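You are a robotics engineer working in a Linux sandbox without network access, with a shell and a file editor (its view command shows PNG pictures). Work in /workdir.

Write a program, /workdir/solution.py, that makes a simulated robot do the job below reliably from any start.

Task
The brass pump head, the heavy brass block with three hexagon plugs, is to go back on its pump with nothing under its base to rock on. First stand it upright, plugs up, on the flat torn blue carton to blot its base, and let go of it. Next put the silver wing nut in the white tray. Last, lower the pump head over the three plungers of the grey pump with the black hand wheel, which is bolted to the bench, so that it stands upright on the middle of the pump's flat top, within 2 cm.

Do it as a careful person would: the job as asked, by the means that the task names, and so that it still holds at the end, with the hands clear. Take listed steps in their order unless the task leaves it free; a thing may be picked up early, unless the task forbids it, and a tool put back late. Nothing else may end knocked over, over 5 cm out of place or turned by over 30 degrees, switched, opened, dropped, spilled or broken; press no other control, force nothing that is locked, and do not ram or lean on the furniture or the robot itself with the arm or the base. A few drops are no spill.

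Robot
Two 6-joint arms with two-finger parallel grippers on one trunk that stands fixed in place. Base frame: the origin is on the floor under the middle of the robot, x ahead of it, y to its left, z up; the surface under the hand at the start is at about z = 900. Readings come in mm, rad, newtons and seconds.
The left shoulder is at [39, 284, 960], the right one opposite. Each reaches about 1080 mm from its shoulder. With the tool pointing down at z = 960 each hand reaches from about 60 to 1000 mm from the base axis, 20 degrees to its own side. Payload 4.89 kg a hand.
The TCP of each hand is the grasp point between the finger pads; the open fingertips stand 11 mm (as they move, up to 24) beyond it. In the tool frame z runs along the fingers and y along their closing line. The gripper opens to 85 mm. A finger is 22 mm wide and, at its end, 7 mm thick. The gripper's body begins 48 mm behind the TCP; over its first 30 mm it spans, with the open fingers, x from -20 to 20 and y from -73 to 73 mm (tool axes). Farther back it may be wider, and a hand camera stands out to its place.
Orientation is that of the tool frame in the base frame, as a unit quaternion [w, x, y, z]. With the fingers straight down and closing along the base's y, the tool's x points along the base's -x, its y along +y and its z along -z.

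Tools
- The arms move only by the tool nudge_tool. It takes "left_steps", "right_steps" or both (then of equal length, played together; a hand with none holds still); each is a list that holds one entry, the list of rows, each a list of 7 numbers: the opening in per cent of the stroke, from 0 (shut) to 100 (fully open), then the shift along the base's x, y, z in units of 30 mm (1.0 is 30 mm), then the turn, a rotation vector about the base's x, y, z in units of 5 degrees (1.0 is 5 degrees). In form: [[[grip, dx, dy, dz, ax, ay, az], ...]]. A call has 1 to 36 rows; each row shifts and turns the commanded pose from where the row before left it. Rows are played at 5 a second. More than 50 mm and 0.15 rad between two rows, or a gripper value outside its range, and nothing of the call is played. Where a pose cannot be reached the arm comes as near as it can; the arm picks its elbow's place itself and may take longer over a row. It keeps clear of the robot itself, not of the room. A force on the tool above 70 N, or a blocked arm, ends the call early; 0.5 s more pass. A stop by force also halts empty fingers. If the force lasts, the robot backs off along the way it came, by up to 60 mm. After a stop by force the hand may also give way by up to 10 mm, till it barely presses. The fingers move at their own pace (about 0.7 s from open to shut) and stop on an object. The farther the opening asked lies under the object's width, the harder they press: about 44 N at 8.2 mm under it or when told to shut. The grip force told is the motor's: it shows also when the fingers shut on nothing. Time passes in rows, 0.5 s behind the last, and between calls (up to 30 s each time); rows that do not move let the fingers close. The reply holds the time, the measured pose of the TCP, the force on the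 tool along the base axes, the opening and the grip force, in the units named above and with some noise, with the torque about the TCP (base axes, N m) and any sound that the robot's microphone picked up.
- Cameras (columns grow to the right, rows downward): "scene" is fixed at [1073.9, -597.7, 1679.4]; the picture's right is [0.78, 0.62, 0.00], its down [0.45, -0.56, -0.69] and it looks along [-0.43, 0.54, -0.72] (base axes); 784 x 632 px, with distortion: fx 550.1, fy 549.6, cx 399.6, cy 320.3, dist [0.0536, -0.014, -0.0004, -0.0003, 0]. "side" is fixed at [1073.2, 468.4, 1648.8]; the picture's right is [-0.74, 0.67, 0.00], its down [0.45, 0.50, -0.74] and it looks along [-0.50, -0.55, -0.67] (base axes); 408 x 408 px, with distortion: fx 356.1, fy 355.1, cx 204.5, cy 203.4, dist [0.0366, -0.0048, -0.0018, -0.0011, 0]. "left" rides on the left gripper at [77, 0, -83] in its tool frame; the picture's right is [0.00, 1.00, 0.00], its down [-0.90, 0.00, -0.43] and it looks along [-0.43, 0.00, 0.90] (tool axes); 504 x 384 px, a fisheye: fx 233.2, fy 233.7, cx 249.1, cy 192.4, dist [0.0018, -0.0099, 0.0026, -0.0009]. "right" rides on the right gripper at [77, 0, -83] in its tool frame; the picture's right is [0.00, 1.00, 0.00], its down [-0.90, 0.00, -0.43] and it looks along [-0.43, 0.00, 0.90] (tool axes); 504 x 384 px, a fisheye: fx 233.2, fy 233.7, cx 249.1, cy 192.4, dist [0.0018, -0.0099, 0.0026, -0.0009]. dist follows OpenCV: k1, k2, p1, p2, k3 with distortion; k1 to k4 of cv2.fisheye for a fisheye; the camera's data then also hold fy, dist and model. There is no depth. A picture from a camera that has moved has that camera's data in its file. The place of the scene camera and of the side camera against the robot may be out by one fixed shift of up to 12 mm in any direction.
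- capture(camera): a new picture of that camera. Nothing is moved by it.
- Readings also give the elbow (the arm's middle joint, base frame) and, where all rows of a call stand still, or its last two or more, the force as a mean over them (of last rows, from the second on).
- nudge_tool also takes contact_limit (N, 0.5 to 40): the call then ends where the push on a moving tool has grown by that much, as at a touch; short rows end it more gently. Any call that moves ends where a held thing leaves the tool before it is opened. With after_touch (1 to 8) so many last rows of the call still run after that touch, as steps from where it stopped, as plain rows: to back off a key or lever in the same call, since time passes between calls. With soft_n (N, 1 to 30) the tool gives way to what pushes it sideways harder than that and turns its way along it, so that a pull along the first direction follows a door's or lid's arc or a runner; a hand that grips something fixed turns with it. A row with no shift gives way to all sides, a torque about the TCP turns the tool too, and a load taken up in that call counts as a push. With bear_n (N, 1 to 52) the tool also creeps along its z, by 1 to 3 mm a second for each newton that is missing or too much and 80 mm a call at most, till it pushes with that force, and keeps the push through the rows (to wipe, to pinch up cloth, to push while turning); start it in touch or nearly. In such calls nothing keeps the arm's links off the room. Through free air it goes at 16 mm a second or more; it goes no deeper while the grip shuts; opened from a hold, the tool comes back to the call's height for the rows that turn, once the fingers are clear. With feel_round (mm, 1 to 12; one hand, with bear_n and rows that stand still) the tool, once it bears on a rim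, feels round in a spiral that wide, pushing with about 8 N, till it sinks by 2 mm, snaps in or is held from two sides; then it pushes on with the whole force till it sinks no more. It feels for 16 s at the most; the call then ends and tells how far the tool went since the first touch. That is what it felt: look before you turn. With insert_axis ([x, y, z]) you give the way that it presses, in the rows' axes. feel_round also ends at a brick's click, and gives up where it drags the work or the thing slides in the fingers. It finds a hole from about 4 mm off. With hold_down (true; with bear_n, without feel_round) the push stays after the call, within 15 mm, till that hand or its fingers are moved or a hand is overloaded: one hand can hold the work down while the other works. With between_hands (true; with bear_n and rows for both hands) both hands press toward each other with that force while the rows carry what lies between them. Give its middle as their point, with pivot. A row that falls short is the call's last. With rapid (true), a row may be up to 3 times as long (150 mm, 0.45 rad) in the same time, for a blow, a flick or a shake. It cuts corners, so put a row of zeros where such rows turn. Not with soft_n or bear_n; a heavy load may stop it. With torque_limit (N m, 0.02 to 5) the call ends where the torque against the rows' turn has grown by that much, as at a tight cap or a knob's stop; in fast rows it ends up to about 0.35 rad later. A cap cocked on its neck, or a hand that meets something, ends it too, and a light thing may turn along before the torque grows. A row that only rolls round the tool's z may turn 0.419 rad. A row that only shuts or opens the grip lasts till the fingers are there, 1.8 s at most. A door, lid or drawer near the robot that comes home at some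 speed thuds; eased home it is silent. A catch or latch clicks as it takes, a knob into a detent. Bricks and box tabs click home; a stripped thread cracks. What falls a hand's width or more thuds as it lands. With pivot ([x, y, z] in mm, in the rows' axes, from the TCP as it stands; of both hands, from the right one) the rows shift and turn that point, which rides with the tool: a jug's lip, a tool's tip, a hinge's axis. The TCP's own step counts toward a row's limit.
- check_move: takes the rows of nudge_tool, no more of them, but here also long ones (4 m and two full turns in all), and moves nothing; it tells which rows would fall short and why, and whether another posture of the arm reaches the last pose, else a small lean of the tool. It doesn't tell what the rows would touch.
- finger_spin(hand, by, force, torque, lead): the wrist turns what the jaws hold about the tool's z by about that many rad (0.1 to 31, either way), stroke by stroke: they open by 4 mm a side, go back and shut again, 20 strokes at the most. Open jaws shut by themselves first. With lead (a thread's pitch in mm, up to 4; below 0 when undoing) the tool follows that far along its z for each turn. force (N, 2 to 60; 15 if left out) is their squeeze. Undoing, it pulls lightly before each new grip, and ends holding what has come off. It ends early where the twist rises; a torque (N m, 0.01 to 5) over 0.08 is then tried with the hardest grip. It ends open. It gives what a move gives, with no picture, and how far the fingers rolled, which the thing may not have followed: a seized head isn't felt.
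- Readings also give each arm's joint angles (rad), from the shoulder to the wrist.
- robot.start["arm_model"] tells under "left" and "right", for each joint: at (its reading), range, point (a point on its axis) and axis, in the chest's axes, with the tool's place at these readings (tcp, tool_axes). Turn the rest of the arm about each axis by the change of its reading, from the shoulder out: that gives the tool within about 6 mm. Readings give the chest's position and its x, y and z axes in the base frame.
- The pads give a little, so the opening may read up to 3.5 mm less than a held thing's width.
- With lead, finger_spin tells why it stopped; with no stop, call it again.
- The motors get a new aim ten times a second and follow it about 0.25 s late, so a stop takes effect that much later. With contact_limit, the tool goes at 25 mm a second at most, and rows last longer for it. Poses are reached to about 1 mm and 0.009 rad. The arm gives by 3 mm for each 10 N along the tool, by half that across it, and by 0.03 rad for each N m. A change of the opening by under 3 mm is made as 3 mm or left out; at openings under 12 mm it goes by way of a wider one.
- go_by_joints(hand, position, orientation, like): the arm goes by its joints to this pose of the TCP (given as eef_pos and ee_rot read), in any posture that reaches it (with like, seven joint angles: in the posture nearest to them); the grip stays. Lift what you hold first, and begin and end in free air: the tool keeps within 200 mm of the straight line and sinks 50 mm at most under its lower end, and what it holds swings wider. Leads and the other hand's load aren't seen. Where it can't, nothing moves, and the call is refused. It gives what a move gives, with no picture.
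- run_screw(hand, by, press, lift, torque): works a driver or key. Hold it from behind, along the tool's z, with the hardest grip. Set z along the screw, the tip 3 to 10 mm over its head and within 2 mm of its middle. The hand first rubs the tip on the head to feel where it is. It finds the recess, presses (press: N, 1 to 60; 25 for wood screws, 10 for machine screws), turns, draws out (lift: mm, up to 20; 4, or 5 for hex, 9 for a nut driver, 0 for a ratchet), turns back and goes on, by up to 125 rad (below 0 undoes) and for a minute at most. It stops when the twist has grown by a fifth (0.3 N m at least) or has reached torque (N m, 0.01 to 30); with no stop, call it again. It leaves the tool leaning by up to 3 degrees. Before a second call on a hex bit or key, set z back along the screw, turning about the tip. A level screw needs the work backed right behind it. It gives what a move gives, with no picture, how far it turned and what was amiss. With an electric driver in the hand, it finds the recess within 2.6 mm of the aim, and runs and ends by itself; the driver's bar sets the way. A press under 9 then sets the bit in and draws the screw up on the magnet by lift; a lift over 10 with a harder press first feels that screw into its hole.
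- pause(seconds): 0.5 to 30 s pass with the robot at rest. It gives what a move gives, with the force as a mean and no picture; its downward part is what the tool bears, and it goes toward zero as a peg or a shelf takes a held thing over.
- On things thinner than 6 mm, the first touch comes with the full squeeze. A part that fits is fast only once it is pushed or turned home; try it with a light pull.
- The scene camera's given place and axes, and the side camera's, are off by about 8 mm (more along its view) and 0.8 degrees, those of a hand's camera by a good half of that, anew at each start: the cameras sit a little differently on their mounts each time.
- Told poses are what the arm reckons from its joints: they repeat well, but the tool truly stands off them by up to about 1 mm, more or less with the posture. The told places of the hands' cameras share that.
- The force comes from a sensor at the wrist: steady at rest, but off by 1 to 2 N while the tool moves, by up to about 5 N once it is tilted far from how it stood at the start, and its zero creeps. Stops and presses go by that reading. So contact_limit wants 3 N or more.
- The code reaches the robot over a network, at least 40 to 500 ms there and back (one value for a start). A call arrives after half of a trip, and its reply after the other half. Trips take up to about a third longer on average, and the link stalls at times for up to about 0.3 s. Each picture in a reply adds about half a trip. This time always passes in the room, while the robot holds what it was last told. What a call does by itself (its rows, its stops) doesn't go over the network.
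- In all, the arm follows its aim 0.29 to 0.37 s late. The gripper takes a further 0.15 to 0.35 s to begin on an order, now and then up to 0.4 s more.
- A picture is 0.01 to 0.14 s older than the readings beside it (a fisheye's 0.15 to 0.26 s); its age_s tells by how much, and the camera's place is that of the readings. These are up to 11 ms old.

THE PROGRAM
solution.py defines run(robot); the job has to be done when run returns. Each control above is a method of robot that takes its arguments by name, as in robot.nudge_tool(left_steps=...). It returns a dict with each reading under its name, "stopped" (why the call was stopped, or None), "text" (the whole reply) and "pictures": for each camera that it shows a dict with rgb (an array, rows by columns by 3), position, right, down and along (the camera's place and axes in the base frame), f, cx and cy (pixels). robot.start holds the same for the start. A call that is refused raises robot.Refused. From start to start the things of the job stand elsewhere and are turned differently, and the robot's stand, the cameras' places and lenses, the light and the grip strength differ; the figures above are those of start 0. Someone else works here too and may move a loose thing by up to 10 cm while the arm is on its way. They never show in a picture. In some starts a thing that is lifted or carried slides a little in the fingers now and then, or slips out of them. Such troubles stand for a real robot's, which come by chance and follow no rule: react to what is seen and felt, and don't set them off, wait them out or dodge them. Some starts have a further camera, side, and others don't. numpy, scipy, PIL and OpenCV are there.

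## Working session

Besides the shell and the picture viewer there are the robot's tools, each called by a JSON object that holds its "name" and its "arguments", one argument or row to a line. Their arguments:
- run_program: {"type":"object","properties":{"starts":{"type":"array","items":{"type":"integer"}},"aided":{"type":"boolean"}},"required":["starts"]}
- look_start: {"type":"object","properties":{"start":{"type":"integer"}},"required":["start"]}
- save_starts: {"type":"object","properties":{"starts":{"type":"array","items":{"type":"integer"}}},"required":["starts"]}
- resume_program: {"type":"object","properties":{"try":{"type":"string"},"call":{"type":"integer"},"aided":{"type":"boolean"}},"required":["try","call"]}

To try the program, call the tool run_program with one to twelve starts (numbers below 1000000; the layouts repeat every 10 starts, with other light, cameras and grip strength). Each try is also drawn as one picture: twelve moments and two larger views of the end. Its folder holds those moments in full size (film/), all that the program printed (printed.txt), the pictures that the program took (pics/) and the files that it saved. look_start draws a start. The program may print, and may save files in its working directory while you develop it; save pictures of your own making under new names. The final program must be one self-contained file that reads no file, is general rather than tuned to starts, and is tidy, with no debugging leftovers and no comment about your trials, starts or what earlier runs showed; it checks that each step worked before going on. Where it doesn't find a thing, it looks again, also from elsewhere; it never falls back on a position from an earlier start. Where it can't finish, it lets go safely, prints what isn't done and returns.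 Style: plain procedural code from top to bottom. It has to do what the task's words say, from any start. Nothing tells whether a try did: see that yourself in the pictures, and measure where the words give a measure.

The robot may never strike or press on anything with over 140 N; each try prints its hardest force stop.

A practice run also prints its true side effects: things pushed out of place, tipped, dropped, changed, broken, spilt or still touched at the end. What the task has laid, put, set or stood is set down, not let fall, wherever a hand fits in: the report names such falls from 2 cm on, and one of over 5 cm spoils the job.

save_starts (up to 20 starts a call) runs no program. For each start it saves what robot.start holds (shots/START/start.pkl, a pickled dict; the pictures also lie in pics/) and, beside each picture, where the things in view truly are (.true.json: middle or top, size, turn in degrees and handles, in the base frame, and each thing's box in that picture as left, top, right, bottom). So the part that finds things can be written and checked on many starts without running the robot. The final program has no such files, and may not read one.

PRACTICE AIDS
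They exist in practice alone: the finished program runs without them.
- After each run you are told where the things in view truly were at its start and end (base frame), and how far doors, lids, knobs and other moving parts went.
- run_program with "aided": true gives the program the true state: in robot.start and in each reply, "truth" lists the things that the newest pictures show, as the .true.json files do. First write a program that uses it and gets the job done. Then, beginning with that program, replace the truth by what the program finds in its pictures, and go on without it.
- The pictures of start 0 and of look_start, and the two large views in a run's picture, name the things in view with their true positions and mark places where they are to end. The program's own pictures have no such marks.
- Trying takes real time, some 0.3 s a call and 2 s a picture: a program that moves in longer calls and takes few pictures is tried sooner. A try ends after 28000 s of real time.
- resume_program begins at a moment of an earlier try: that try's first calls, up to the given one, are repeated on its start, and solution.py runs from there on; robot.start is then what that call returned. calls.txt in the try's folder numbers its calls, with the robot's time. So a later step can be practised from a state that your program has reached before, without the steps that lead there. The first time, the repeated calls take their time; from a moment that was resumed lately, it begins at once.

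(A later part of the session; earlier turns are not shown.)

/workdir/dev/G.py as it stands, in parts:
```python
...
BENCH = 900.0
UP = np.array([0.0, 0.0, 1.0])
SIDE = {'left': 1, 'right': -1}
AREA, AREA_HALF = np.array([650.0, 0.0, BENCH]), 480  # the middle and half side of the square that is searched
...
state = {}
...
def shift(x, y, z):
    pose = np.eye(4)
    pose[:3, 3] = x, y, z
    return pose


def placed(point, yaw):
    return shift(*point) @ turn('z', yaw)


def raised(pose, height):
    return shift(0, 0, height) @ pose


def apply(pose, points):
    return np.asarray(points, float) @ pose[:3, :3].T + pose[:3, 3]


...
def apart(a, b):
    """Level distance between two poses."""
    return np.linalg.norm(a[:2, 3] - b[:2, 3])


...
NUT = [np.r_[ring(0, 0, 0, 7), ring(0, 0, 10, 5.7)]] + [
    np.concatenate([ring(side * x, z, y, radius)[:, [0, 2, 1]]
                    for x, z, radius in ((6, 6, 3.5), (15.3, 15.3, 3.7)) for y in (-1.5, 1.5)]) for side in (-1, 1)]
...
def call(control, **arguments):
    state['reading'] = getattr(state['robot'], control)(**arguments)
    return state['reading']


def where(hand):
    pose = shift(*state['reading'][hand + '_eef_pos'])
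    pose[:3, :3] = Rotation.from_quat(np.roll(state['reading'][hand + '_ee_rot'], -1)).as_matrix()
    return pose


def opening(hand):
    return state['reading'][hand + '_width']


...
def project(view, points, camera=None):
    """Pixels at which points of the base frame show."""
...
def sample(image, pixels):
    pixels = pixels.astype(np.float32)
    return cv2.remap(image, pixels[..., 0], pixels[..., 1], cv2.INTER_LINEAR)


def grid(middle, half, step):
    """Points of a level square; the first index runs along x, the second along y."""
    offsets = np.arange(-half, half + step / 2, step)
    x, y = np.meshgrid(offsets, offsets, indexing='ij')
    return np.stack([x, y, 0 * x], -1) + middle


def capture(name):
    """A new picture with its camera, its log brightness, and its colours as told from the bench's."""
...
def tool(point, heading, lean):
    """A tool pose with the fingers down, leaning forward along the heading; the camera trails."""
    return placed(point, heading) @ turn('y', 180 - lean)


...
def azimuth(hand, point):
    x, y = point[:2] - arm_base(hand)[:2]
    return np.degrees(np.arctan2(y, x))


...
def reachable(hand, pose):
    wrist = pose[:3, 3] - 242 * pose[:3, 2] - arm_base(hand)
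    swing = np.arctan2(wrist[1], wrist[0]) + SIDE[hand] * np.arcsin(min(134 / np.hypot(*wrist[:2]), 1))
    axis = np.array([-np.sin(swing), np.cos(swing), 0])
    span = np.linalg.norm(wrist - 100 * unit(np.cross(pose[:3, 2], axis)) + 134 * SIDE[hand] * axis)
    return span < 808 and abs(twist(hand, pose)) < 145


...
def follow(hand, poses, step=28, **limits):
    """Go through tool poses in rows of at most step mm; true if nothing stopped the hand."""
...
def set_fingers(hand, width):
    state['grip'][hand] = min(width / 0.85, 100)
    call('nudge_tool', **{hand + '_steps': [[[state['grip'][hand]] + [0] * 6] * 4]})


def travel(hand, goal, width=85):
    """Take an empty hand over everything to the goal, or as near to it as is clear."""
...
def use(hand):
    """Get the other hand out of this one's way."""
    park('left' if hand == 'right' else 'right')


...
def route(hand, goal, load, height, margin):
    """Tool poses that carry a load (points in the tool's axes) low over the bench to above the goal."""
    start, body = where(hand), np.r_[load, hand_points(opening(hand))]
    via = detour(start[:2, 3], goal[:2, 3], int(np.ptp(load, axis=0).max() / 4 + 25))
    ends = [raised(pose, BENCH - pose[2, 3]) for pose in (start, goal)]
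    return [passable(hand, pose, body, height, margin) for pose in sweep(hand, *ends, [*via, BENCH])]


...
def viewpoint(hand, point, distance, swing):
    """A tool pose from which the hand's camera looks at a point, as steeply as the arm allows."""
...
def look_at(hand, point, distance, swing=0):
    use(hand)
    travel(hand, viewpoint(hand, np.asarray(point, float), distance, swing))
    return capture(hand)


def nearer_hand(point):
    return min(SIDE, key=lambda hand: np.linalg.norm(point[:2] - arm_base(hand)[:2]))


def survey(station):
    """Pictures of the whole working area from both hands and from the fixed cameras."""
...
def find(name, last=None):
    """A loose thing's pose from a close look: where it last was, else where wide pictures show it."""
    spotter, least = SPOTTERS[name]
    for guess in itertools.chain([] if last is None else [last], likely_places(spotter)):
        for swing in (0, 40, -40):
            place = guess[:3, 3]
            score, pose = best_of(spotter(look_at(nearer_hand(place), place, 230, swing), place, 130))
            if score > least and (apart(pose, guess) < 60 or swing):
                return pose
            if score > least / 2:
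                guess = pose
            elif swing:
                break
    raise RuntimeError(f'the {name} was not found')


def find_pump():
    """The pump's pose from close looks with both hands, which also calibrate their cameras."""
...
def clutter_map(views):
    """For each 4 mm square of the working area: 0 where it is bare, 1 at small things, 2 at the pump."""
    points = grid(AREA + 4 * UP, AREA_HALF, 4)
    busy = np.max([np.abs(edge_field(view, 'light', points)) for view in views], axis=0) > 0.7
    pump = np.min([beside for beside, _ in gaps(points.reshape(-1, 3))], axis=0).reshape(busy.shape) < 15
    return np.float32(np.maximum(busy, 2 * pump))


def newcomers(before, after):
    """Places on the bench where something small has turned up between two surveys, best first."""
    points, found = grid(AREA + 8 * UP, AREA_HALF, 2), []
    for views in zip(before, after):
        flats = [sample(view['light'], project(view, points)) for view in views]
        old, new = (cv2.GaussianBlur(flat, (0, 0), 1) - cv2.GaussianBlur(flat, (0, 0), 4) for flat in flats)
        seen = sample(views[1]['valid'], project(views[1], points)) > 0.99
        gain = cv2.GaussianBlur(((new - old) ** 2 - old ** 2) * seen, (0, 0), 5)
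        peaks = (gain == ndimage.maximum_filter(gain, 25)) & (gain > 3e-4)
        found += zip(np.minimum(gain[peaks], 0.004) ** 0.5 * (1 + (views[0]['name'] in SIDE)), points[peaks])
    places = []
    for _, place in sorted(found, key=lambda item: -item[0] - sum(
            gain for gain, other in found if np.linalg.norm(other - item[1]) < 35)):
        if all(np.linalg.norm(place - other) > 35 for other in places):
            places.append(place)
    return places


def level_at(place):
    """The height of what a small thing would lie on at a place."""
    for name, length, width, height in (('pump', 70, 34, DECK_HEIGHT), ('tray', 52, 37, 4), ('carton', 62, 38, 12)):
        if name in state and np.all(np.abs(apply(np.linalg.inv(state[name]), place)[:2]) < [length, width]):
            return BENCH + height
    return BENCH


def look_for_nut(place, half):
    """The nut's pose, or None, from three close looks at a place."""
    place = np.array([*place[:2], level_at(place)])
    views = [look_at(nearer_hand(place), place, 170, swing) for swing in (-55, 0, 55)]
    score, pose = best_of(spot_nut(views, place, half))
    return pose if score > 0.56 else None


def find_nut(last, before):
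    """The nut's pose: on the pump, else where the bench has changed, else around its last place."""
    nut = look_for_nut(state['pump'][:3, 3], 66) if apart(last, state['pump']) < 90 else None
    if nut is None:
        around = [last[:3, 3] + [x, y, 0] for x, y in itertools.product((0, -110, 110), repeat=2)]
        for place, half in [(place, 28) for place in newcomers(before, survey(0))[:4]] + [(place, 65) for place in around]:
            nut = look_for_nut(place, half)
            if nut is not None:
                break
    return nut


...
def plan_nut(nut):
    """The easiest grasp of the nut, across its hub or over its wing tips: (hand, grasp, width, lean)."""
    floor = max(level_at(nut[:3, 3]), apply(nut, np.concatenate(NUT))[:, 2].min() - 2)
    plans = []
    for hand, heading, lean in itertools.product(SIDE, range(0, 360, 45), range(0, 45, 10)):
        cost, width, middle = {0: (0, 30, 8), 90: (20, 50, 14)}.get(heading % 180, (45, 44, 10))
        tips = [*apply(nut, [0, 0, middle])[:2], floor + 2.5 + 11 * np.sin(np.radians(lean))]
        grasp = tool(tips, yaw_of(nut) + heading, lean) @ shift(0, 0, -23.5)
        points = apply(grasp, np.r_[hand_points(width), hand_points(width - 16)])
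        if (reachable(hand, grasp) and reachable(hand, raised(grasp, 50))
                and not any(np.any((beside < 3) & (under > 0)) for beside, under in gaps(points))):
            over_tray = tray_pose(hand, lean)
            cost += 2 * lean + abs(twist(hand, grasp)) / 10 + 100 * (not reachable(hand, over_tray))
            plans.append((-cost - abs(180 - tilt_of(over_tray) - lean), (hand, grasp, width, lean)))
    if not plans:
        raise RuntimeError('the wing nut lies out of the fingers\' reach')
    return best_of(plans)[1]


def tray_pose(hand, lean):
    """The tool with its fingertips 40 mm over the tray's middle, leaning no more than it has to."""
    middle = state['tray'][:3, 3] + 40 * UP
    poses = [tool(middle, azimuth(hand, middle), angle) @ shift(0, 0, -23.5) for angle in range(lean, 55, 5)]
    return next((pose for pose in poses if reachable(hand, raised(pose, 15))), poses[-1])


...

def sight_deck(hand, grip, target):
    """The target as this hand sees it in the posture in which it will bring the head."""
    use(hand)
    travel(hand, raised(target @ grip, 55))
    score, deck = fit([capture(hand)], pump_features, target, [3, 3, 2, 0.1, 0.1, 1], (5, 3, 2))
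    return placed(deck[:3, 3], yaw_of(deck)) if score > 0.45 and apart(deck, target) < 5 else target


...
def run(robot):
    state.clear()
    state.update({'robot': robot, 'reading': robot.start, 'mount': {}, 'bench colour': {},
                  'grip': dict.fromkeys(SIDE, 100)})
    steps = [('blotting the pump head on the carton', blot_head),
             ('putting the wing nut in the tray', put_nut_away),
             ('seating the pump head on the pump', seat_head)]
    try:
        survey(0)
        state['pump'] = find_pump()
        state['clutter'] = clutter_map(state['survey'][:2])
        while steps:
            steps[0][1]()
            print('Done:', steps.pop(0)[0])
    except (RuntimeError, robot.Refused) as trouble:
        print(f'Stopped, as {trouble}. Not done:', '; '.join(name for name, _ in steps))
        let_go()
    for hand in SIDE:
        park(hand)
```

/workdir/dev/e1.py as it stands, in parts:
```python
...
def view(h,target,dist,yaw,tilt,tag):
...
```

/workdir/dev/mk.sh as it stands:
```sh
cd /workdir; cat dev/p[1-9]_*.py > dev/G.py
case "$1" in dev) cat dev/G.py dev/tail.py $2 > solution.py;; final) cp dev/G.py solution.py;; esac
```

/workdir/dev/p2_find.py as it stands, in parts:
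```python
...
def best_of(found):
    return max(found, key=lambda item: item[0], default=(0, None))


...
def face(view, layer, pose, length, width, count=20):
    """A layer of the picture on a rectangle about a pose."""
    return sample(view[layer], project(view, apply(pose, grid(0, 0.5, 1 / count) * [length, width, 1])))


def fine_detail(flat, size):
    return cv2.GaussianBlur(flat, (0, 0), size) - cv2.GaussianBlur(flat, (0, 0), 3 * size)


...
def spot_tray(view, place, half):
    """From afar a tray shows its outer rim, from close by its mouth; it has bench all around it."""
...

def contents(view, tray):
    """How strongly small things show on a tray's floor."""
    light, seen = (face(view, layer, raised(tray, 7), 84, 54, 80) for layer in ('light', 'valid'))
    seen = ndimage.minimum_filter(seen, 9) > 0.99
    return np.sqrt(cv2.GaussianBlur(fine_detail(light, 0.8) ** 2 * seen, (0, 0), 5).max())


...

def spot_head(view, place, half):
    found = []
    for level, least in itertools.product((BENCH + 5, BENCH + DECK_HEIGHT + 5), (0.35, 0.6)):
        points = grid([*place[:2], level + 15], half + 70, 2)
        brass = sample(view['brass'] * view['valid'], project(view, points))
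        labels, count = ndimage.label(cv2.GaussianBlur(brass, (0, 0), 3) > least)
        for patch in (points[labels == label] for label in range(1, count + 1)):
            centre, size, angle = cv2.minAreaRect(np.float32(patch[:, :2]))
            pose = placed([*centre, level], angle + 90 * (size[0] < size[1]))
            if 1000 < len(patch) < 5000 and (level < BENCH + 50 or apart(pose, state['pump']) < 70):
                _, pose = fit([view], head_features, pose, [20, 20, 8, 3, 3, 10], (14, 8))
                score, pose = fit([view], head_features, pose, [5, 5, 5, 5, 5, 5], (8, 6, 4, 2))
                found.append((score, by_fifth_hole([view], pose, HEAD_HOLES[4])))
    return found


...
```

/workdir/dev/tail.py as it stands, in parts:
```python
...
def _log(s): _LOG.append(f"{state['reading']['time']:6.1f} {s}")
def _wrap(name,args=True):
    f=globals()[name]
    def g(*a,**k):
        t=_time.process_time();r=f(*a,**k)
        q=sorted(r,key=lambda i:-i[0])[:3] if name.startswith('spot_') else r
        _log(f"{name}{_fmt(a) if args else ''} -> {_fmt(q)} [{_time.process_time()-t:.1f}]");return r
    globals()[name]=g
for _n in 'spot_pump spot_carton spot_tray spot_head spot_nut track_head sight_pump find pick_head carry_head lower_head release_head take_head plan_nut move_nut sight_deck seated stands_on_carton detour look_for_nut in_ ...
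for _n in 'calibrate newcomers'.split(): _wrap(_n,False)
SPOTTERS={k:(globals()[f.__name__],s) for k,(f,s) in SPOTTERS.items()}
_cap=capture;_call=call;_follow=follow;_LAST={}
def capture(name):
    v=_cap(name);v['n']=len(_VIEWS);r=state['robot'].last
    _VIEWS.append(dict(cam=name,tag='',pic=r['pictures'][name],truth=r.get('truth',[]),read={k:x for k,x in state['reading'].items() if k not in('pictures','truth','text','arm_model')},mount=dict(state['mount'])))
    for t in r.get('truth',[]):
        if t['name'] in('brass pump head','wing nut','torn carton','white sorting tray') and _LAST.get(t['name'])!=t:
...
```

```bash
cd /workdir && python - <<'E'
p='dev/p2_find.py';s=open(p).read()
a=s.index("def contents");b=s.index("def spot_head")
s=s[:a]+'''def contents(view, tray, size):
    """How strongly details of about this size show on a tray's floor."""
    light, seen = (face(view, layer, raised(tray, 7), 84, 54, 80) for layer in ('light', 'valid'))
    seen = ndimage.minimum_filter(seen, 9) > 0.99
    return np.sqrt(cv2.GaussianBlur(fine_detail(light, size) ** 2 * seen, (0, 0), 5).max())


def spot_empty_tray(view, place, half):
    return [(score - 5 * max(contents(view, pose, 1.5) - 0.055, 0), pose)
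            for score, pose in spot_tray(view, place, half)]


'''+s[b:]
open(p,'w').write(s)

p='dev/p3_move.py';s=open(p).read()
a=s.index("def newcomers");b=s.index("def level_at")
s=s[:a]+'''def newcomers():
    """Places on the bench where something small has turned up since the first survey, best first."""
    points, found = grid(AREA + 8 * UP, AREA_HALF, 2), []
    for views in zip(state['first survey'], survey(0)):
        old, new = (fine_detail(sample(view['light'], project(view, points)), 1.2) for view in views)
        seen = sample(views[1]['valid'], project(views[1], points)) > 0.99
        gain = cv2.GaussianBlur(((new - old) ** 2 - old ** 2) * seen, (0, 0), 5)
        peaks = (gain == ndimage.maximum_filter(gain, 25)) & (gain > 3e-4)
        found += zip(np.minimum(gain[peaks], 0.004) ** 0.5 * (1 + (views[0]['name'] in SIDE)), points[peaks])
    places = []
    for _, place in sorted(found, key=lambda item: -item[0] - sum(
            gain for gain, other in found if np.linalg.norm(other - item[1]) < 35)):
        x, y, _ = np.abs(apply(np.linalg.inv(state['head']), place))
        if (x > 95 or y > 65) and all(np.linalg.norm(place - other) > 35 for other in places):
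            places.append(place)
    return places


'''+s[b:]
a=s.index("def find_nut");b=len(s)
s=s[:a]+'''def find_nut(last):
    """The nut's pose: on the pump, else where the bench has changed, else around its last place."""
    def places():
        if apart(last, state['pump']) < 90:
            yield state['pump'][:3, 3], 66
        for place in newcomers()[:4]:
            yield place, 28
        for x, y in itertools.product((0, -110, 110), repeat=2):
            yield last[:3, 3] + [x, y, 0], 65

    for place, half in places():
        nut = look_for_nut(place, half)
        if nut is not None:
            return nut
    raise RuntimeError('the wing nut was not found')


SPOTTERS = {'pump head': (spot_head, 0.62), 'carton': (spot_carton, 0.5),
            'empty tray': (spot_empty_tray, 0.62), 'tray': (spot_tray, 0.65)}
'''
s=s.replace("""            score, pose = best_of(spotter(look_at(nearer_hand(place), place, 230, swing), place, 130))
""","""            score, pose = best_of(spotter(look_at(nearer_hand(place), place, 230, swing), place, 130))
""")
s=s.replace("""    travel(hand, viewpoint(hand, np.asarray(point, float), distance, swing))
    return capture(hand)""","""    travel(hand, viewpoint(hand, np.asarray(point, float), distance, swing))
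    state['view'] = capture(hand)
    return state['view']""")
open(p,'w').write(s)

p='dev/p4_job.py';s=open(p).read()
a=s.index("def tray_pose");b=s.index("def sight_deck")
s=s[:a]+'''def tray_pose(hand, lean, beyond=0):
    """The tool with its fingertips 40 mm over the tray, leaning no more than it has to."""
    heading = azimuth(hand, state['tray'][:3, 3])
    tips = apply(placed([*state['tray'][:2, 3], BENCH + 40], heading), [beyond, 0, 0])
    poses = [tool(tips, heading, angle) @ shift(0, 0, -23.5) for angle in range(lean, 55, 5)]
    return next((pose for pose in poses if reachable(hand, raised(pose, 15))), poses[-1])


def holds_nut(hand):
    if state['reading']['stopped']:
        call('pause', seconds=0.8)
    return opening(hand) > 1.5


def pick_nut(hand, grasp, width):
    """Take the nut and lift it; true if it is held."""
    use(hand)
    travel(hand, raised(grasp, 45), width)
    follow(hand, [raised(grasp, 32)], 15)
    follow(hand, [grasp], 3, contact_limit=5)
    if where(hand)[2, 3] < grasp[2, 3] + 4:
        set_fingers(hand, 0)
    if opening(hand) > width - 6:
        set_fingers(hand, width)
    follow(hand, [raised(grasp, 30)], 8)
    return state['grip'][hand] == 0 and holds_nut(hand)


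def carry_nut(hand, lean, load):
    """Bring the held nut over the tray, looking where that lies now; true if it got there."""
    def bring(goal, height):
        follow(hand, route(hand, goal, load, height, 10), 25)
        return holds_nut(hand)

    for height, beyond in ((34, 55), (34, 55), (90, 30), (34, 55), (150, 0), (34, 55)):
        aimed = state['tray']
        if not bring(tray_pose(hand, lean, beyond), height):
            return False
        score, tray = best_of(spot_tray(capture(hand), aimed[:3, 3], 130))
        if score > 0.55:
            state['tray'] = tray
            if apart(tray, aimed) < 25:
                return bring(tray_pose(hand, lean), 34)
    return False


def lay_nut(hand):
    """Lower the nut till it touches, open a little and rise."""
    tips = apply(where(hand), [0, 0, 23.5])
    follow(hand, [raised(where(hand), level_at(tips) - 8 - tips[2])], 2, contact_limit=5)
    set_fingers(hand, opening(hand) + 9)
    follow(hand, [raised(where(hand), 45)], 12)


def nut_in_tray():
    state['tray'] = find('tray', state['tray'])
    middle = state['tray'][:3, 3]
    return contents(state['view'], state['tray'], 0.8) > 0.08 or any(
        contents(look_at(nearer_hand(middle), middle, 190, swing), state['tray'], 0.8) > 0.055 for swing in (-55, 55))


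def put_nut_away():
    state['tray'] = find('empty tray')
    last = state['pump']
    for _ in range(8):
        nut = find_nut(last)
        hand, grasp, width, lean = plan_nut(nut)
        held, last = np.linalg.inv(grasp) @ nut, nut
        if not pick_nut(hand, grasp, width):
            print('The wing nut is not in the fingers.')
            continue
        carry_nut(hand, lean, apply(held, np.concatenate(NUT)))
        last = where(hand) @ held
        if holds_nut(hand):
            lay_nut(hand)
        else:
            print('The wing nut slipped out of the fingers.')
        if nut_in_tray():
            return
    raise RuntimeError('the wing nut would not stay in the fingers')


'''+s[b:]
s=s.replace("""raise RuntimeError('the wing nut lies out of the fingers\\' reach')""","""raise RuntimeError('the wing nut lies where the fingers cannot take it')""")
s=s.replace("""        survey(0)
        state['pump'] = find_pump()""","""        state['first survey'] = survey(0)
        state['pump'] = find_pump()""")
s=s.replace("clutter_map(state['survey'][:2])","clutter_map(state['first survey'][:2])")
open(p,'w').write(s)
p='dev/tail.py';s=open(p).read()
s=s.replace("plan_nut move_nut","plan_nut pick_nut carry_nut nut_in_tray spot_empty_tray").replace(" in_tray'","'").replace("look_for_nut in_tray","look_for_nut")
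s=s.replace("_wrap(_n,False)\n","_wrap(_n,False)\n_con=contents\ndef contents(v,t,s):\n    r=_con(v,t,s)\n    if s<1: _log(f'contents {r:.3f}')\n    return r\n")
s=s.replace("spot_carton spot_tray","spot_carton spot_tray")
open(p,'w').write(s)
E
sh dev/mk.sh dev; grep -n "_wrap(_n" dev/tail.py; python -c "import ast;ast.parse(open('solution.py').read())"; python -m pyflakes dev/G.py 2>&1 | head
```

```text
22:for _n in 'spot_pump spot_carton spot_tray spot_head spot_nut track_head sight_pump find pick_head carry_head lower_head release_head take_head plan_nut pick_nut carry_nut nut_in_tray spot_empty_tray sight_deck seated stands_on_carton detour look_for_nut'.split(): _wrap(_n)
23:for _n in 'calibrate newcomers'.split(): _wrap(_n,False)
python3.13: No module named pyflakes
```

{"name": "run_program", "arguments": {
  "starts": [22,27,28,29],
  "aided": true
}}

```text
start 22: the program ran to its end; ended at 259 s after 102 calls; force stops 0; side effects: none; picture: runs/013_start22/film.png
truly, at the start (base frame, mm): brass pump head middle [500.0, 200.0, 924.0], turned -90.0 degrees; torn carton middle [882.0, -265.0, 907.0], turned -172.0 degrees; wing nut middle [749.0, 157.0, 992.0], turned -90.0 degrees; white sorting tray middle [418.0, -19.0, 909.0], turned -85.0 degrees; pump deck top [740.0, 210.0, 982.0], turned -90.0 degrees; valve plug middle [500.0, 200.0, 951.0], turned -90.0 degrees; valve plug middle [500.0, 170.0, 951.0], turned -90.0 degrees; valve plug middle [500.0, 230.0, 951.0], turned -90.0 degrees; large o-ring middle [619.0, -86.0, 901.0], turned 20.0 degrees; large o-ring middle [627.0, -63.0, 902.0], turned -70.0 degrees; large o-ring middle [636.0, -65.0, 901.0], turned 0.0 degrees; scuffed brass spacer middle [651.0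, -200.0, 904.0], turned -70.0 degrees; water seal middle [630.0, -231.0, 902.0], turned 10.0 degrees; back-up washer middle [671.0, -83.0, 901.0], turned -90.0 degrees; back-up washer middle [679.0, -84.0, 902.0], turned -73.0 degrees; oil seal middle [670.0, -173.0, 902.0], turned -90.0 degrees
truly, at the end (base frame, mm): brass pump head middle [740.0, 210.0, 1006.0], turned -89.0 degrees; torn carton middle [884.0, -265.0, 907.0], turned -172.0 degrees; wing nut middle [418.0, -18.0, 914.0], turned -51.0 degrees; white sorting tray middle [418.0, -19.0, 909.0], turned -85.0 degrees; pump deck top [740.0, 210.0, 982.0], turned -90.0 degrees
truly, parts that move: middle pump plunger slides from -4 (shut) to 4 (open) mm: 3.5 at the start, 3.5 to 3.5 on the way, 3.5 at the end; left pump plunger slides from -4 (shut) to 4 (open) mm: -0 at the start, -0 to -0 on the way, -0 at the end; right pump plunger slides from -4 (shut) to 4 (open) mm: -3.5 at the start, -3.5 to -3.5 on the way, -3.5 at the end; pump hand wheel turns from 0 (shut) to 360 (open) degrees: 0 at the start, 0 to 0 on the way, 0 at the end; torn carton flap turns from 0 (shut) to 120 (open) degrees: -0 at the start, -6.1 to -0 on the way, -6.1 at the end; middle right spares cabinet drawer slides from 0 (shut) to 125 (open) mm: 0 at the start, 0 to 0 on the way, 0 at the end; top third spares cabinet drawer slides from 0 (shut) to 125 (open) mm: 0 at the start, 0 to 0 on the way, 0 at the end; middle third spares cabinet drawer slides from 0 (shut) to 125 (open) mm: 0 at the start, 0 to 0 on the way, 0 at the end
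Done: blotting the pump head on the carton
Done: putting the wing nut in the tray
Done: seating the pump head on the pump

start 27: the program ran to its end; ended at 255 s after 99 calls; force stops 0; side effects: none; picture: runs/013_start27/film.png
truly, at the start (base frame, mm): brass pump head middle [450.0, 200.0, 924.0], turned -90.0 degrees; torn carton middle [859.0, 37.0, 907.0], turned 11.0 degrees; wing nut middle [686.0, 163.0, 992.0], turned -3.0 degrees; white sorting tray middle [361.0, -50.0, 909.0], turned -73.0 degrees; pump deck top [690.0, 210.0, 982.0], turned -90.0 degrees; valve plug middle [450.0, 230.0, 951.0], turned -90.0 degrees; valve plug middle [450.0, 200.0, 951.0], turned -90.0 degrees; valve plug middle [450.0, 170.0, 951.0], turned -90.0 degrees; large o-ring middle [569.0, -86.0, 901.0], turned 20.0 degrees; large o-ring middle [577.0, -63.0, 902.0], turned -70.0 degrees; large o-ring middle [586.0, -65.0, 901.0], turned 0.0 degrees; left pump plunger middle [690.0, 240.0, 987.0], slid to -0.0 (shut -4.0, open 4.0); worn oil seal middle [690.0, 240.0, 984.0], turned -90.0 degrees; middle pump plunger middle [690.0, 210.0, 991.0], slid to 3.5 (shut -4.0, open 4.0); hex key middle [580.0, 85.0, 902.0], turned -10.0 degrees; back-up washer middle [621.0, -83.0, 901.0], turned -90.0 degrees
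truly, at the end (base frame, mm): brass pump head middle [690.0, 210.0, 1006.0], turned -90.0 degrees; torn carton middle [858.0, 38.0, 907.0], turned 11.0 degrees; wing nut middle [361.0, -50.0, 914.0], turned 31.0 degrees; white sorting tray middle [361.0, -50.0, 909.0], turned -73.0 degrees; pump deck top [690.0, 210.0, 982.0], turned -90.0 degrees; shop rag middle [349.0, 729.0, 914.0], its own corners [[365.0, 795.0, 901.0], [387.0, 646.0, 903.0], [324.0, 662.0, 917.0], [323.0, 764.0, 901.0]], 42% lying open; steel dip cup middle [705.0, -550.0, 925.0], turned -90.0 degrees; seal carrier middle [650.0, -400.0, 906.0], turned -70.0 degrees; nail brush middle [720.0, 610.0, 917.0], turned -80.0 degrees
truly, parts that move: left pump plunger slides from -4 (shut) to 4 (open) mm: -0 at the start, -0 to -0 on the way, -0 at the end; middle pump plunger slides from -4 (shut) to 4 (open) mm: 3.5 at the start, 3.5 to 3.5 on the way, 3.5 at the end; right pump plunger slides from -4 (shut) to 4 (open) mm: -3.5 at the start, -3.5 to -3.5 on the way, -3.5 at the end; pump hand wheel turns from 0 (shut) to 360 (open) degrees: 0 at the start, 0 to 0 on the way, 0 at the end; torn carton flap turns from 0 (shut) to 120 (open) degrees: -0 at the start, -6.1 to -0 on the way, -6.1 at the end; middle left spares cabinet drawer slides from 0 (shut) to 125 (open) mm: 0 at the start, 0 to 0 on the way, 0 at the end; top left spares cabinet drawer slides from 0 (shut) to 125 (open) mm: 0 at the start, 0 to 0 on the way, 0 at the end; bottom left spares cabinet drawer slides from 0 (shut) to 125 (open) mm: 0 at the start, 0 to 0 on the way, 0 at the end
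Done: blotting the pump head on the carton
Done: putting the wing nut in the tray
Done: seating the pump head on the pump

start 28: the program ran to its end; ended at 449 s after 145 calls; force stops 0; side effects: none; picture: runs/013_start28/film.png
truly, at the start (base frame, mm): brass pump head middle [500.0, 150.0, 924.0], turned -90.0 degrees; torn carton middle [865.0, -219.0, 907.0], turned -154.0 degrees; wing nut middle [749.0, 107.0, 992.0], turned -90.0 degrees; white sorting tray middle [515.0, -186.0, 909.0], turned 16.0 degrees; pump deck top [740.0, 160.0, 982.0], turned -90.0 degrees; valve plug middle [500.0, 180.0, 951.0], turned -90.0 degrees; valve plug middle [500.0, 150.0, 951.0], turned -90.0 degrees; valve plug middle [500.0, 120.0, 951.0], turned -90.0 degrees; left pump plunger middle [740.0, 190.0, 987.0], slid to -0.0 (shut -4.0, open 4.0); middle pump plunger middle [740.0, 160.0, 991.0], slid to 3.5 (shut -4.0, open 4.0); worn oil seal middle [740.0, 190.0, 984.0], turned -90.0 degrees; worn oil seal middle [740.0, 160.0, 984.0], turned -40.0 degrees; worn oil seal middle [740.0, 130.0, 984.0], turned 10.0 degrees; right pump plunger middle [740.0, 130.0, 984.0], slid to -3.5 (shut -4.0, open 4.0); large o-ring middle [619.0, -136.0, 901.0], turned 20.0 degrees; large o-ring middle [627.0, -113.0, 902.0], turned -70.0 degrees
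truly, at the end (base frame, mm): brass pump head middle [740.0, 161.0, 1006.0], turned -90.0 degrees; torn carton middle [867.0, -221.0, 907.0], turned -154.0 degrees; wing nut middle [514.0, -186.0, 914.0], turned -52.0 degrees; white sorting tray middle [515.0, -186.0, 909.0], turned 16.0 degrees; pump deck top [740.0, 160.0, 982.0], turned -90.0 degrees; shop rag middle [399.0, 679.0, 914.0], its own corners [[415.0, 745.0, 901.0], [437.0, 596.0, 903.0], [374.0, 612.0, 917.0], [373.0, 714.0, 901.0]], 42% lying open; seal carrier middle [700.0, -450.0, 906.0], turned -70.0 degrees
truly, parts that move: left pump plunger slides from -4 (shut) to 4 (open) mm: -0 at the start, -0 to -0 on the way, -0 at the end; middle pump plunger slides from -4 (shut) to 4 (open) mm: 3.5 at the start, 3.5 to 3.5 on the way, 3.5 at the end; right pump plunger slides from -4 (shut) to 4 (open) mm: -3.5 at the start, -3.5 to -3.5 on the way, -3.5 at the end; pump hand wheel turns from 0 (shut) to 360 (open) degrees: 0 at the start, 0 to 0 on the way, 0 at the end; torn carton flap turns from 0 (shut) to 120 (open) degrees: -0 at the start, -6.1 to -0 on the way, -6.1 at the end
The pump head slipped out of the fingers.
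The pump head slipped out of the fingers.
Done: blotting the pump head on the carton
Done: putting the wing nut in the tray
The pump head slipped out of the fingers.
Done: seating the pump head on the pump

start 29: the program ran to its end; ended at 282 s after 99 calls; force stops 0; side effects: none; picture: runs/013_start29/film.png
truly, at the start (base frame, mm): brass pump head middle [550.0, 100.0, 924.0], turned -90.0 degrees; torn carton middle [878.0, -352.0, 907.0], turned -36.0 degrees; wing nut middle [799.0, 57.0, 992.0], turned -90.0 degrees; white sorting tray middle [588.0, -358.0, 909.0], turned 99.0 degrees; pump deck top [790.0, 110.0, 982.0], turned -90.0 degrees; valve plug middle [550.0, 70.0, 951.0], turned -90.0 degrees; valve plug middle [550.0, 100.0, 951.0], turned -90.0 degrees; valve plug middle [550.0, 130.0, 951.0], turned -90.0 degrees; water seal middle [680.0, -331.0, 902.0], turned 10.0 degrees; scuffed brass spacer middle [702.0, -299.0, 904.0], turned -70.0 degrees; water seal middle [699.0, -342.0, 902.0], turned -50.0 degrees; large o-ring middle [669.0, -186.0, 901.0], turned 20.0 degrees; oil seal middle [720.0, -273.0, 902.0], turned -90.0 degrees; water seal middle [725.0, -353.0, 902.0], turned -90.0 degrees; clean brass spacer middle [728.0, -327.0, 904.0], turned -12.0 degrees; large o-ring middle [677.0, -163.0, 902.0], turned -70.0 degrees
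truly, at the end (base frame, mm): brass pump head middle [790.0, 111.0, 1006.0], turned -90.0 degrees; torn carton middle [878.0, -351.0, 907.0], turned -36.0 degrees; wing nut middle [588.0, -358.0, 914.0], turned -56.0 degrees; white sorting tray middle [588.0, -358.0, 909.0], turned 99.0 degrees; pump deck top [790.0, 110.0, 982.0], turned -90.0 degrees; shop rag middle [449.0, 629.0, 914.0], its own corners [[465.0, 695.0, 901.0], [487.0, 546.0, 903.0], [424.0, 562.0, 917.0], [423.0, 664.0, 901.0]], 42% lying open
truly, parts that move: left pump plunger slides from -4 (shut) to 4 (open) mm: -0 at the start, -0 to -0 on the way, -0 at the end; middle pump plunger slides from -4 (shut) to 4 (open) mm: 3.5 at the start, 3.5 to 3.5 on the way, 3.5 at the end; pump hand wheel turns from 0 (shut) to 360 (open) degrees: 0 at the start, 0 to 0 on the way, 0 at the end; right pump plunger slides from -4 (shut) to 4 (open) mm: -3.5 at the start, -3.5 to -3.5 on the way, -3.5 at the end; torn carton flap turns from 0 (shut) to 120 (open) degrees: -0 at the start, -6.1 to -0 on the way, -6.1 at the end
Done: blotting the pump head on the carton
Done: putting the wing nut in the tray
Done: seating the pump head on the pump
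```

```bash
cd /workdir && grep -v "650.   0. 900" runs/013_start28/log.txt | awk '$1>60' | grep -v "torn carton\|detour\|spot_tray" | cut -c1-170
```

```text
  61.6 sight_pump(view#9, <748.4 159.2 982.0 y90.4 t0.0>) -> (0.71, <745.6 165.6 969.0 y90.2 t0.3>) [0.3]
  61.6 calibrate -> <740.2 159.1 981.6 y90.0 t0.0> [0.4]
  71.5 spot_carton(view#10, [ 875. -215.  911.], 130) -> ((0.61, <870.0 -207.5 911.0 y112.0 t0.0>), (0.32, <855.0 -240.0 911.0 y28.0 t0.0>), (0.30, <902.5 -217.5 911.0 y2
  71.5 find(carton) -> <870.0 -207.5 911.0 y112.0 t0.0> [3.7]
  86.5 spot_head(view#11, [499.  147.4 894.6], 130) -> ((0.84, <500.0 149.0 899.1 y90.0 t0.4>), (0.84, <500.0 149.0 899.1 y90.0 t0.4>)) [0.4]
  86.5 find(pump head, None) -> <500.0 149.0 899.1 y90.0 t0.4> [2.0]
  86.5 take_head(((24.69, <870.0 -207.5 911.0 y112.0 t0.0>), (23.23, <870.0 -207.5 911.0 y-68.0 t0.0>), (38.19, <870.0 -207.5 911.0 y97.0 t0.0>), (39.73, <870.0 -207.5 91
 102.0 track_head(view#12, <500.0 149.0 899.1 y90.0 t0.4>) -> (0.84, <500.9 149.6 898.6 y90.1 t0.7>) [0.3]
 110.8    TRUE brass pump head [501.0, 150.0, 924.0] y-90.0 t0
 110.8 track_head(view#13, <500.9 149.6 898.6 y90.1 t0.7>) -> (0.80, <501.7 148.8 899.3 y89.9 t0.5>) [0.2]
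 114.3    TRUE brass pump head [501.0, 151.0, 954.0] y-90.0 t1
 114.3 track_head(view#14, <502.4 149.6 929.6 y89.9 t0.5>) -> (0.71, <502.3 150.4 929.8 y89.8 t0.8>) [0.5]
 114.3 pick_head(right, <0.0 0.0 53.0 y180.0 t170.0>) -> True [1.0]
 117.7    follow right <505.1 77.6 997.1 y-112.1 t169.3> off 76.6 w 0.0 F [0.0, 0.4, -0.1] stopped in row 5 (right hand): the held thing left the tool; the commanded pose
 119.7 carry_head(right, <791.2 -239.3 911.0 y-68.0 t0.0>) -> False [0.0]
 133.5    TRUE brass pump head [489.0, 150.0, 924.0] y-112.0 t0
 133.5 spot_head(view#15, [505.8  77.1 900. ], 130) -> ((0.87, <488.9 148.9 899.5 y67.7 t0.6>), (0.86, <488.9 148.9 899.4 y67.7 t0.6>)) [0.3]
 137.7 spot_head(view#16, [488.9 148.9 899.5], 130) -> ((0.83, <489.2 148.8 898.7 y67.8 t0.7>), (0.83, <489.2 148.8 898.7 y67.8 t0.8>)) [0.3]
 137.7 find(pump head, <505.8 77.1 900.0 y67.2 t0.0>) -> <489.2 148.8 898.7 y67.8 t0.7> [0.7]
 137.7 take_head(((24.69, <870.0 -207.5 911.0 y112.0 t0.0>), (23.23, <870.0 -207.5 911.0 y-68.0 t0.0>), (38.19, <870.0 -207.5 911.0 y97.0 t0.0>), (39.73, <870.0 -207.5 91
 152.8 track_head(view#17, <489.2 148.8 898.7 y67.8 t0.7>) -> (0.77, <489.6 148.8 899.5 y67.7 t0.2>) [0.3]
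 161.9    TRUE brass pump head [489.0, 149.0, 924.0] y-112.0 t0
 161.9 track_head(view#18, <489.6 148.8 899.5 y67.7 t0.2>) -> (0.78, <490.3 148.1 899.8 y67.6 t0.3>) [0.2]
 165.2    TRUE brass pump head [490.0, 150.0, 955.0] y-112.0 t1
 165.2 track_head(view#19, <490.6 148.3 931.1 y67.6 t0.3>) -> (0.81, <491.0 148.5 930.9 y67.6 t0.6>) [0.2]
 165.2 pick_head(right, <0.0 0.0 53.0 y180.0 t170.0>) -> True [0.8]
 168.3    follow right <492.7 84.1 996.0 y-129.2 t170.0> off 92.4 w 0.0 F [-0.3, 0.1, 0.2] stopped in row 4 (right hand): the held thing left the tool; the commanded pose
 170.2 carry_head(right, <791.2 -239.3 911.0 y-68.0 t0.0>) -> False [0.0]
 183.9    TRUE brass pump head [492.0, 146.0, 924.0] y-117.0 t0
 183.9 spot_head(view#20, [493.4  82.9 900. ], 130) -> ((0.84, <492.3 144.5 899.7 y62.9 t0.8>), (0.84, <492.3 144.5 899.6 y62.9 t0.8>)) [0.3]
 188.1 spot_head(view#21, [492.3 144.5 899.7], 130) -> ((0.79, <492.7 144.9 899.1 y62.9 t0.9>), (0.79, <492.7 144.9 899.1 y62.9 t0.8>)) [0.3]
 188.1 find(pump head, <493.4 82.9 900.0 y50.7 t0.0>) -> <492.7 144.9 899.1 y62.9 t0.9> [0.6]
 188.1 take_head(((24.69, <870.0 -207.5 911.0 y112.0 t0.0>), (23.23, <870.0 -207.5 911.0 y-68.0 t0.0>), (38.19, <870.0 -207.5 911.0 y97.0 t0.0>), (39.73, <870.0 -207.5 91
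 203.1 track_head(view#22, <492.7 144.9 899.1 y62.9 t0.9>) -> (0.82, <492.7 144.3 899.7 y62.8 t0.2>) [0.2]
 212.1    TRUE brass pump head [493.0, 145.0, 924.0] y-117.0 t0
 212.1 track_head(view#23, <492.7 144.3 899.7 y62.8 t0.2>) -> (0.80, <493.6 144.1 900.0 y62.7 t0.3>) [0.2]
 215.4    TRUE brass pump head [493.0, 146.0, 955.0] y-117.0 t1
 215.4 track_head(view#24, <494.1 144.2 930.8 y62.7 t0.4>) -> (0.79, <494.1 144.7 930.3 y62.7 t0.5>) [0.2]
 215.4 pick_head(right, <0.0 0.0 53.0 y180.0 t170.0>) -> True [0.7]
 219.6    TRUE brass pump head [544.0, 2.0, 968.0] y-158.0 t1
 219.6 track_head(view#25, <544.6 0.9 943.1 y21.5 t0.5>) -> (0.72, <544.9 2.0 943.6 y21.7 t0.5>) [0.3]
 223.8    TRUE brass pump head [676.0, -127.0, 966.0] y153.0 t1
 223.8 track_head(view#26, <675.8 -127.6 941.9 y-26.5 t0.3>) -> (0.79, <676.5 -127.2 942.2 y-26.7 t0.4>) [0.2]
 227.6    TRUE brass pump head [791.0, -239.0, 965.0] y112.0 t0
 227.6 track_head(view#27, <790.9 -239.2 941.9 y-68.0 t0.2>) -> (0.72, <791.7 -238.5 941.6 y-68.1 t0.4>) [0.2]
 227.6 carry_head(right, <791.2 -239.3 911.0 y-68.0 t0.0>) -> True [0.8]
 227.6 spot_carton(view#27, [ 870.  -207.5  911. ], 130) -> ((0.75, <870.0 -207.5 911.0 y116.0 t0.0>), (0.44, <885.0 -237.5 911.0 y116.0 t0.0>), (0.41, <857.5 -240.0 911.
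 231.2    TRUE brass pump head [869.0, -208.0, 966.0] y116.0 t0
 231.2 track_head(view#28, <870.5 -207.6 942.2 y-64.0 t0.2>) -> (0.73, <870.7 -208.0 941.8 y-63.9 t0.4>) [0.2]
 231.2 carry_head(right, <870.0 -207.5 911.0 y-64.0 t0.0>) -> True [0.2]
 238.8    follow right <868.2 -205.4 966.8 y116.1 t171.3> off 18.0 w 25.6 F [-1.3, 0.6, -7.4] stopped in row 19 (right hand): the force on the tool changed by as much as 
 240.7    TRUE brass pump head [869.0, -208.0, 937.0] y116.0 t3
 240.7 track_head(view#29, <869.9 -207.4 913.1 y-63.8 t0.3>) -> (0.72, <870.7 -209.1 913.0 y-63.8 t3.3>) [0.6]
 240.7 lower_head(right, <870.0 -207.5 911.0 y-64.0 t0.0>) -> True [0.6]
 247.3    TRUE brass pump head [867.0, -209.0, 936.0] y116.0 t4
 247.3 track_head(view#30, <870.7 -209.1 913.0 y-63.8 t3.3>) -> (0.82, <870.2 -209.5 911.0 y-64.1 t4.1>) [0.2]
 247.3 release_head(right) -> True [0.2]
 247.3 stands_on_carton() -> True [0.0]
 260.5 spot_empty_tray(view#31, [ 516.2 -182.7  899.5], 130) -> ((0.84, <515.7 -186.6 897.2 y15.7 t0.0>), (0.78, <513.9 -185.3 896.0 y15.7 t0.0>), (0.38, <409.4 -284.7 90
 260.5 find(empty tray) -> <515.7 -186.6 897.2 y15.7 t0.0> [7.5]
 282.1 spot_nut((view#32, view#33, view#34), [740.2 159.1 982. ], 66) -> ((0.69, <747.9 105.9 981.7 y95.6 t3.3>), (0.57, <740.2 128.3 985.4 y98.9 t1.9>), (0.53, <744.5 13
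 282.1 look_for_nut([740.2 159.1 981.6], 66) -> <747.9 105.9 981.7 y95.6 t3.3> [1.2]
 282.1 plan_nut(<747.9 105.9 981.7 y95.6 t3.3>) -> (left, <747.6 106.2 1008.0 y95.6 t180.0>, 30, 0) [0.0]
 300.5 pick_nut(left, <747.6 106.2 1008.0 y95.6 t180.0>, 30) -> True [0.0]
 306.8    TRUE wing nut [549.0, -229.0, 943.0] y-51.0 t0
 310.1 carry_nut(left, 0, arr(240, 3)) -> True [0.3]
 314.9    follow left <514.5 -187.7 930.3 y126.9 t179.7> off 10.8 w 12.8 F [0.1, -0.4, 2.2] stopped in row 19 (left hand): the force on the tool changed by as much as was
 333.4    TRUE wing nut [514.0, -186.0, 914.0] y-52.0 t0
 333.4 find(tray, <514.8 -187.5 899.2 y15.6 t0.0>) -> <515.5 -186.8 897.4 y15.5 t0.0> [0.3]
 333.4 contents 0.161
 333.4 nut_in_tray() -> True [0.3]
 339.1 spot_head(view#37, [ 870.2 -209.5  911. ], 130) -> ((0.75, <870.1 -209.7 911.2 y-64.1 t5.2>), (0.75, <870.1 -209.6 911.3 y-64.0 t5.1>)) [0.3]
 339.1 find(pump head, <870.2 -209.5 911.0 y-64.1 t4.1>) -> <870.1 -209.7 911.2 y-64.1 t5.2> [0.3]
 339.1 take_head(((0, <740.2 159.1 981.6 y90.0 t0.0>), (60, <740.2 159.1 981.6 y-90.0 t0.0>))) -> (right, <0.0 0.0 53.0 y180.0 t160.0>, <740.2 159.1 981.6 y90.0 t0.0>) [0
 345.4 sight_deck(right, <0.0 0.0 53.0 y180.0 t160.0>, <740.2 159.1 981.6 y90.0 t0.0>) -> <741.1 158.6 981.0 y89.9 t0.0> [0.1]
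 352.7 track_head(view#39, <870.1 -209.7 911.2 y-64.1 t5.2>) -> (0.80, <869.9 -208.9 912.0 y-64.0 t4.0>) [0.2]
 361.7    TRUE brass pump head [868.0, -208.0, 936.0] y116.0 t4
 361.7 track_head(view#40, <869.9 -208.9 912.0 y-64.0 t4.0>) -> (0.81, <870.8 -208.9 912.1 y-64.0 t4.0>) [0.2]
 365.3    follow right <865.0 -206.3 995.2 y114.9 t157.1> off 2.6 w 25.6 F [0.3, -0.5, -11.2] None
 365.3    TRUE brass pump head [867.0, -208.0, 965.0] y116.0 t5
 365.3 track_head(view#41, <870.0 -207.8 941.7 y-64.0 t4.0>) -> (0.82, <870.3 -208.2 940.5 y-63.9 t4.6>) [0.2]
 365.3 pick_head(right, <0.0 0.0 53.0 y180.0 t160.0>) -> True [0.6]
 369.2    TRUE brass pump head [859.0, -74.0, 970.0] y165.0 t3
 369.2 track_head(view#42, <860.5 -72.0 946.2 y-15.1 t3.4>) -> (0.81, <860.6 -73.9 945.9 y-15.3 t3.2>) [0.2]
 372.2    follow right <851.3 -1.1 1000.9 y-168.9 t159.2> off 90.9 w 0.0 F [0.1, 0.0, 0.1] stopped in row 4 (right hand): the held thing left the tool; the commanded pose
 374.1 carry_head(right, <741.1 158.6 981.0 y89.9 t0.0>) -> False [0.2]
 390.3    TRUE brass pump head [856.0, -49.0, 924.0] y168.0 t0
 390.3 spot_head(view#43, [853.6   1.  900. ], 130) -> ((0.85, <856.3 -49.7 901.2 y-11.7 t0.9>), (0.85, <856.5 -49.9 901.0 y-11.7 t0.9>)) [0.3]
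 390.3 find(pump head, <853.6 1.0 900.0 y11.6 t0.0>) -> <856.3 -49.7 901.2 y-11.7 t0.9> [0.4]
 390.3 take_head(((0, <740.2 159.1 981.6 y90.0 t0.0>), (60, <740.2 159.1 981.6 y-90.0 t0.0>))) -> (left, <0.0 0.0 53.0 y180.0 t165.0>, <740.2 159.1 981.6 y90.0 t0.0>) [0.
 396.5 sight_deck(left, <0.0 0.0 53.0 y180.0 t165.0>, <740.2 159.1 981.6 y90.0 t0.0>) -> <739.7 160.1 981.9 y89.9 t0.0> [0.1]
 402.6 track_head(view#45, <856.3 -49.7 901.2 y-11.7 t0.9>) -> (0.81, <857.1 -50.5 900.5 y-11.7 t0.3>) [0.2]
 411.6 track_head(view#46, <857.1 -50.5 900.5 y-11.7 t0.3>) -> (0.77, <856.9 -50.3 900.8 y-11.6 t0.2>) [0.2]
 415.0    follow left <856.5 -50.1 984.5 y168.4 t164.8> off 3.3 w 25.6 F [-0.9, 0.0, -12.0] None
 415.0    TRUE brass pump head [857.0, -49.0, 953.0] y168.0 t0
 415.0 track_head(view#47, <857.3 -50.5 929.5 y-11.6 t0.2>) -> (0.81, <857.1 -50.3 929.6 y-11.7 t0.4>) [0.2]
 415.0 pick_head(left, <0.0 0.0 53.0 y180.0 t165.0>) -> True [0.7]
 419.5    TRUE brass pump head [847.0, 79.0, 1010.0] y-144.0 t0
 419.5 track_head(view#48, <847.8 79.0 990.1 y35.5 t0.4>) -> (0.79, <847.7 78.8 986.8 y35.6 t0.5>) [0.2]
 423.7    TRUE brass pump head [740.0, 160.0, 1053.0] y-90.0 t0
 423.7 track_head(view#49, <739.9 160.1 1029.7 y90.0 t0.1>) -> (0.78, <739.7 160.0 1029.9 y90.0 t0.3>) [0.3]
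 423.7 carry_head(left, <739.7 160.1 981.9 y89.9 t0.0>) -> True [0.5]
 433.2    follow left <739.9 159.9 1040.9 y-90.0 t164.5> off 17.0 w 25.6 F [-0.9, -1.0, -6.5] stopped in row 29 (left hand): the force on the tool changed by as much as w
 435.1    TRUE brass pump head [740.0, 161.0, 1006.0] y-90.0 t0
 435.1 track_head(view#50, <739.3 160.5 982.9 y90.1 t0.5>) -> (0.82, <739.4 160.7 982.2 y90.1 t0.1>) [0.2]
 435.1 lower_head(left, <739.7 160.1 981.9 y89.9 t0.0>) -> True [0.3]
 435.1 seated(<739.4 160.7 982.2 y90.1 t0.1>, <739.7 160.1 981.9 y89.9 t0.0>, 3) -> True [0.0]
 441.3 track_head(view#51, <739.4 160.7 982.2 y90.1 t0.1>) -> (0.76, <739.4 160.8 982.1 y90.1 t0.2>) [0.3]
 441.3 release_head(left) -> True [0.3]
 441.3 seated(<739.4 160.8 982.1 y90.1 t0.2>, <739.7 160.1 981.9 y89.9 t0.0>, 2.50) -> True [0.0]
 449.0 mount {'left': array([-1.2,  1.7,  2.4, -0.1, -0.2, -0.4]), 'right': array([  2.4,   1.3, -14.7,  -0.2,  -0.1,   0.2])} cpu 33
```

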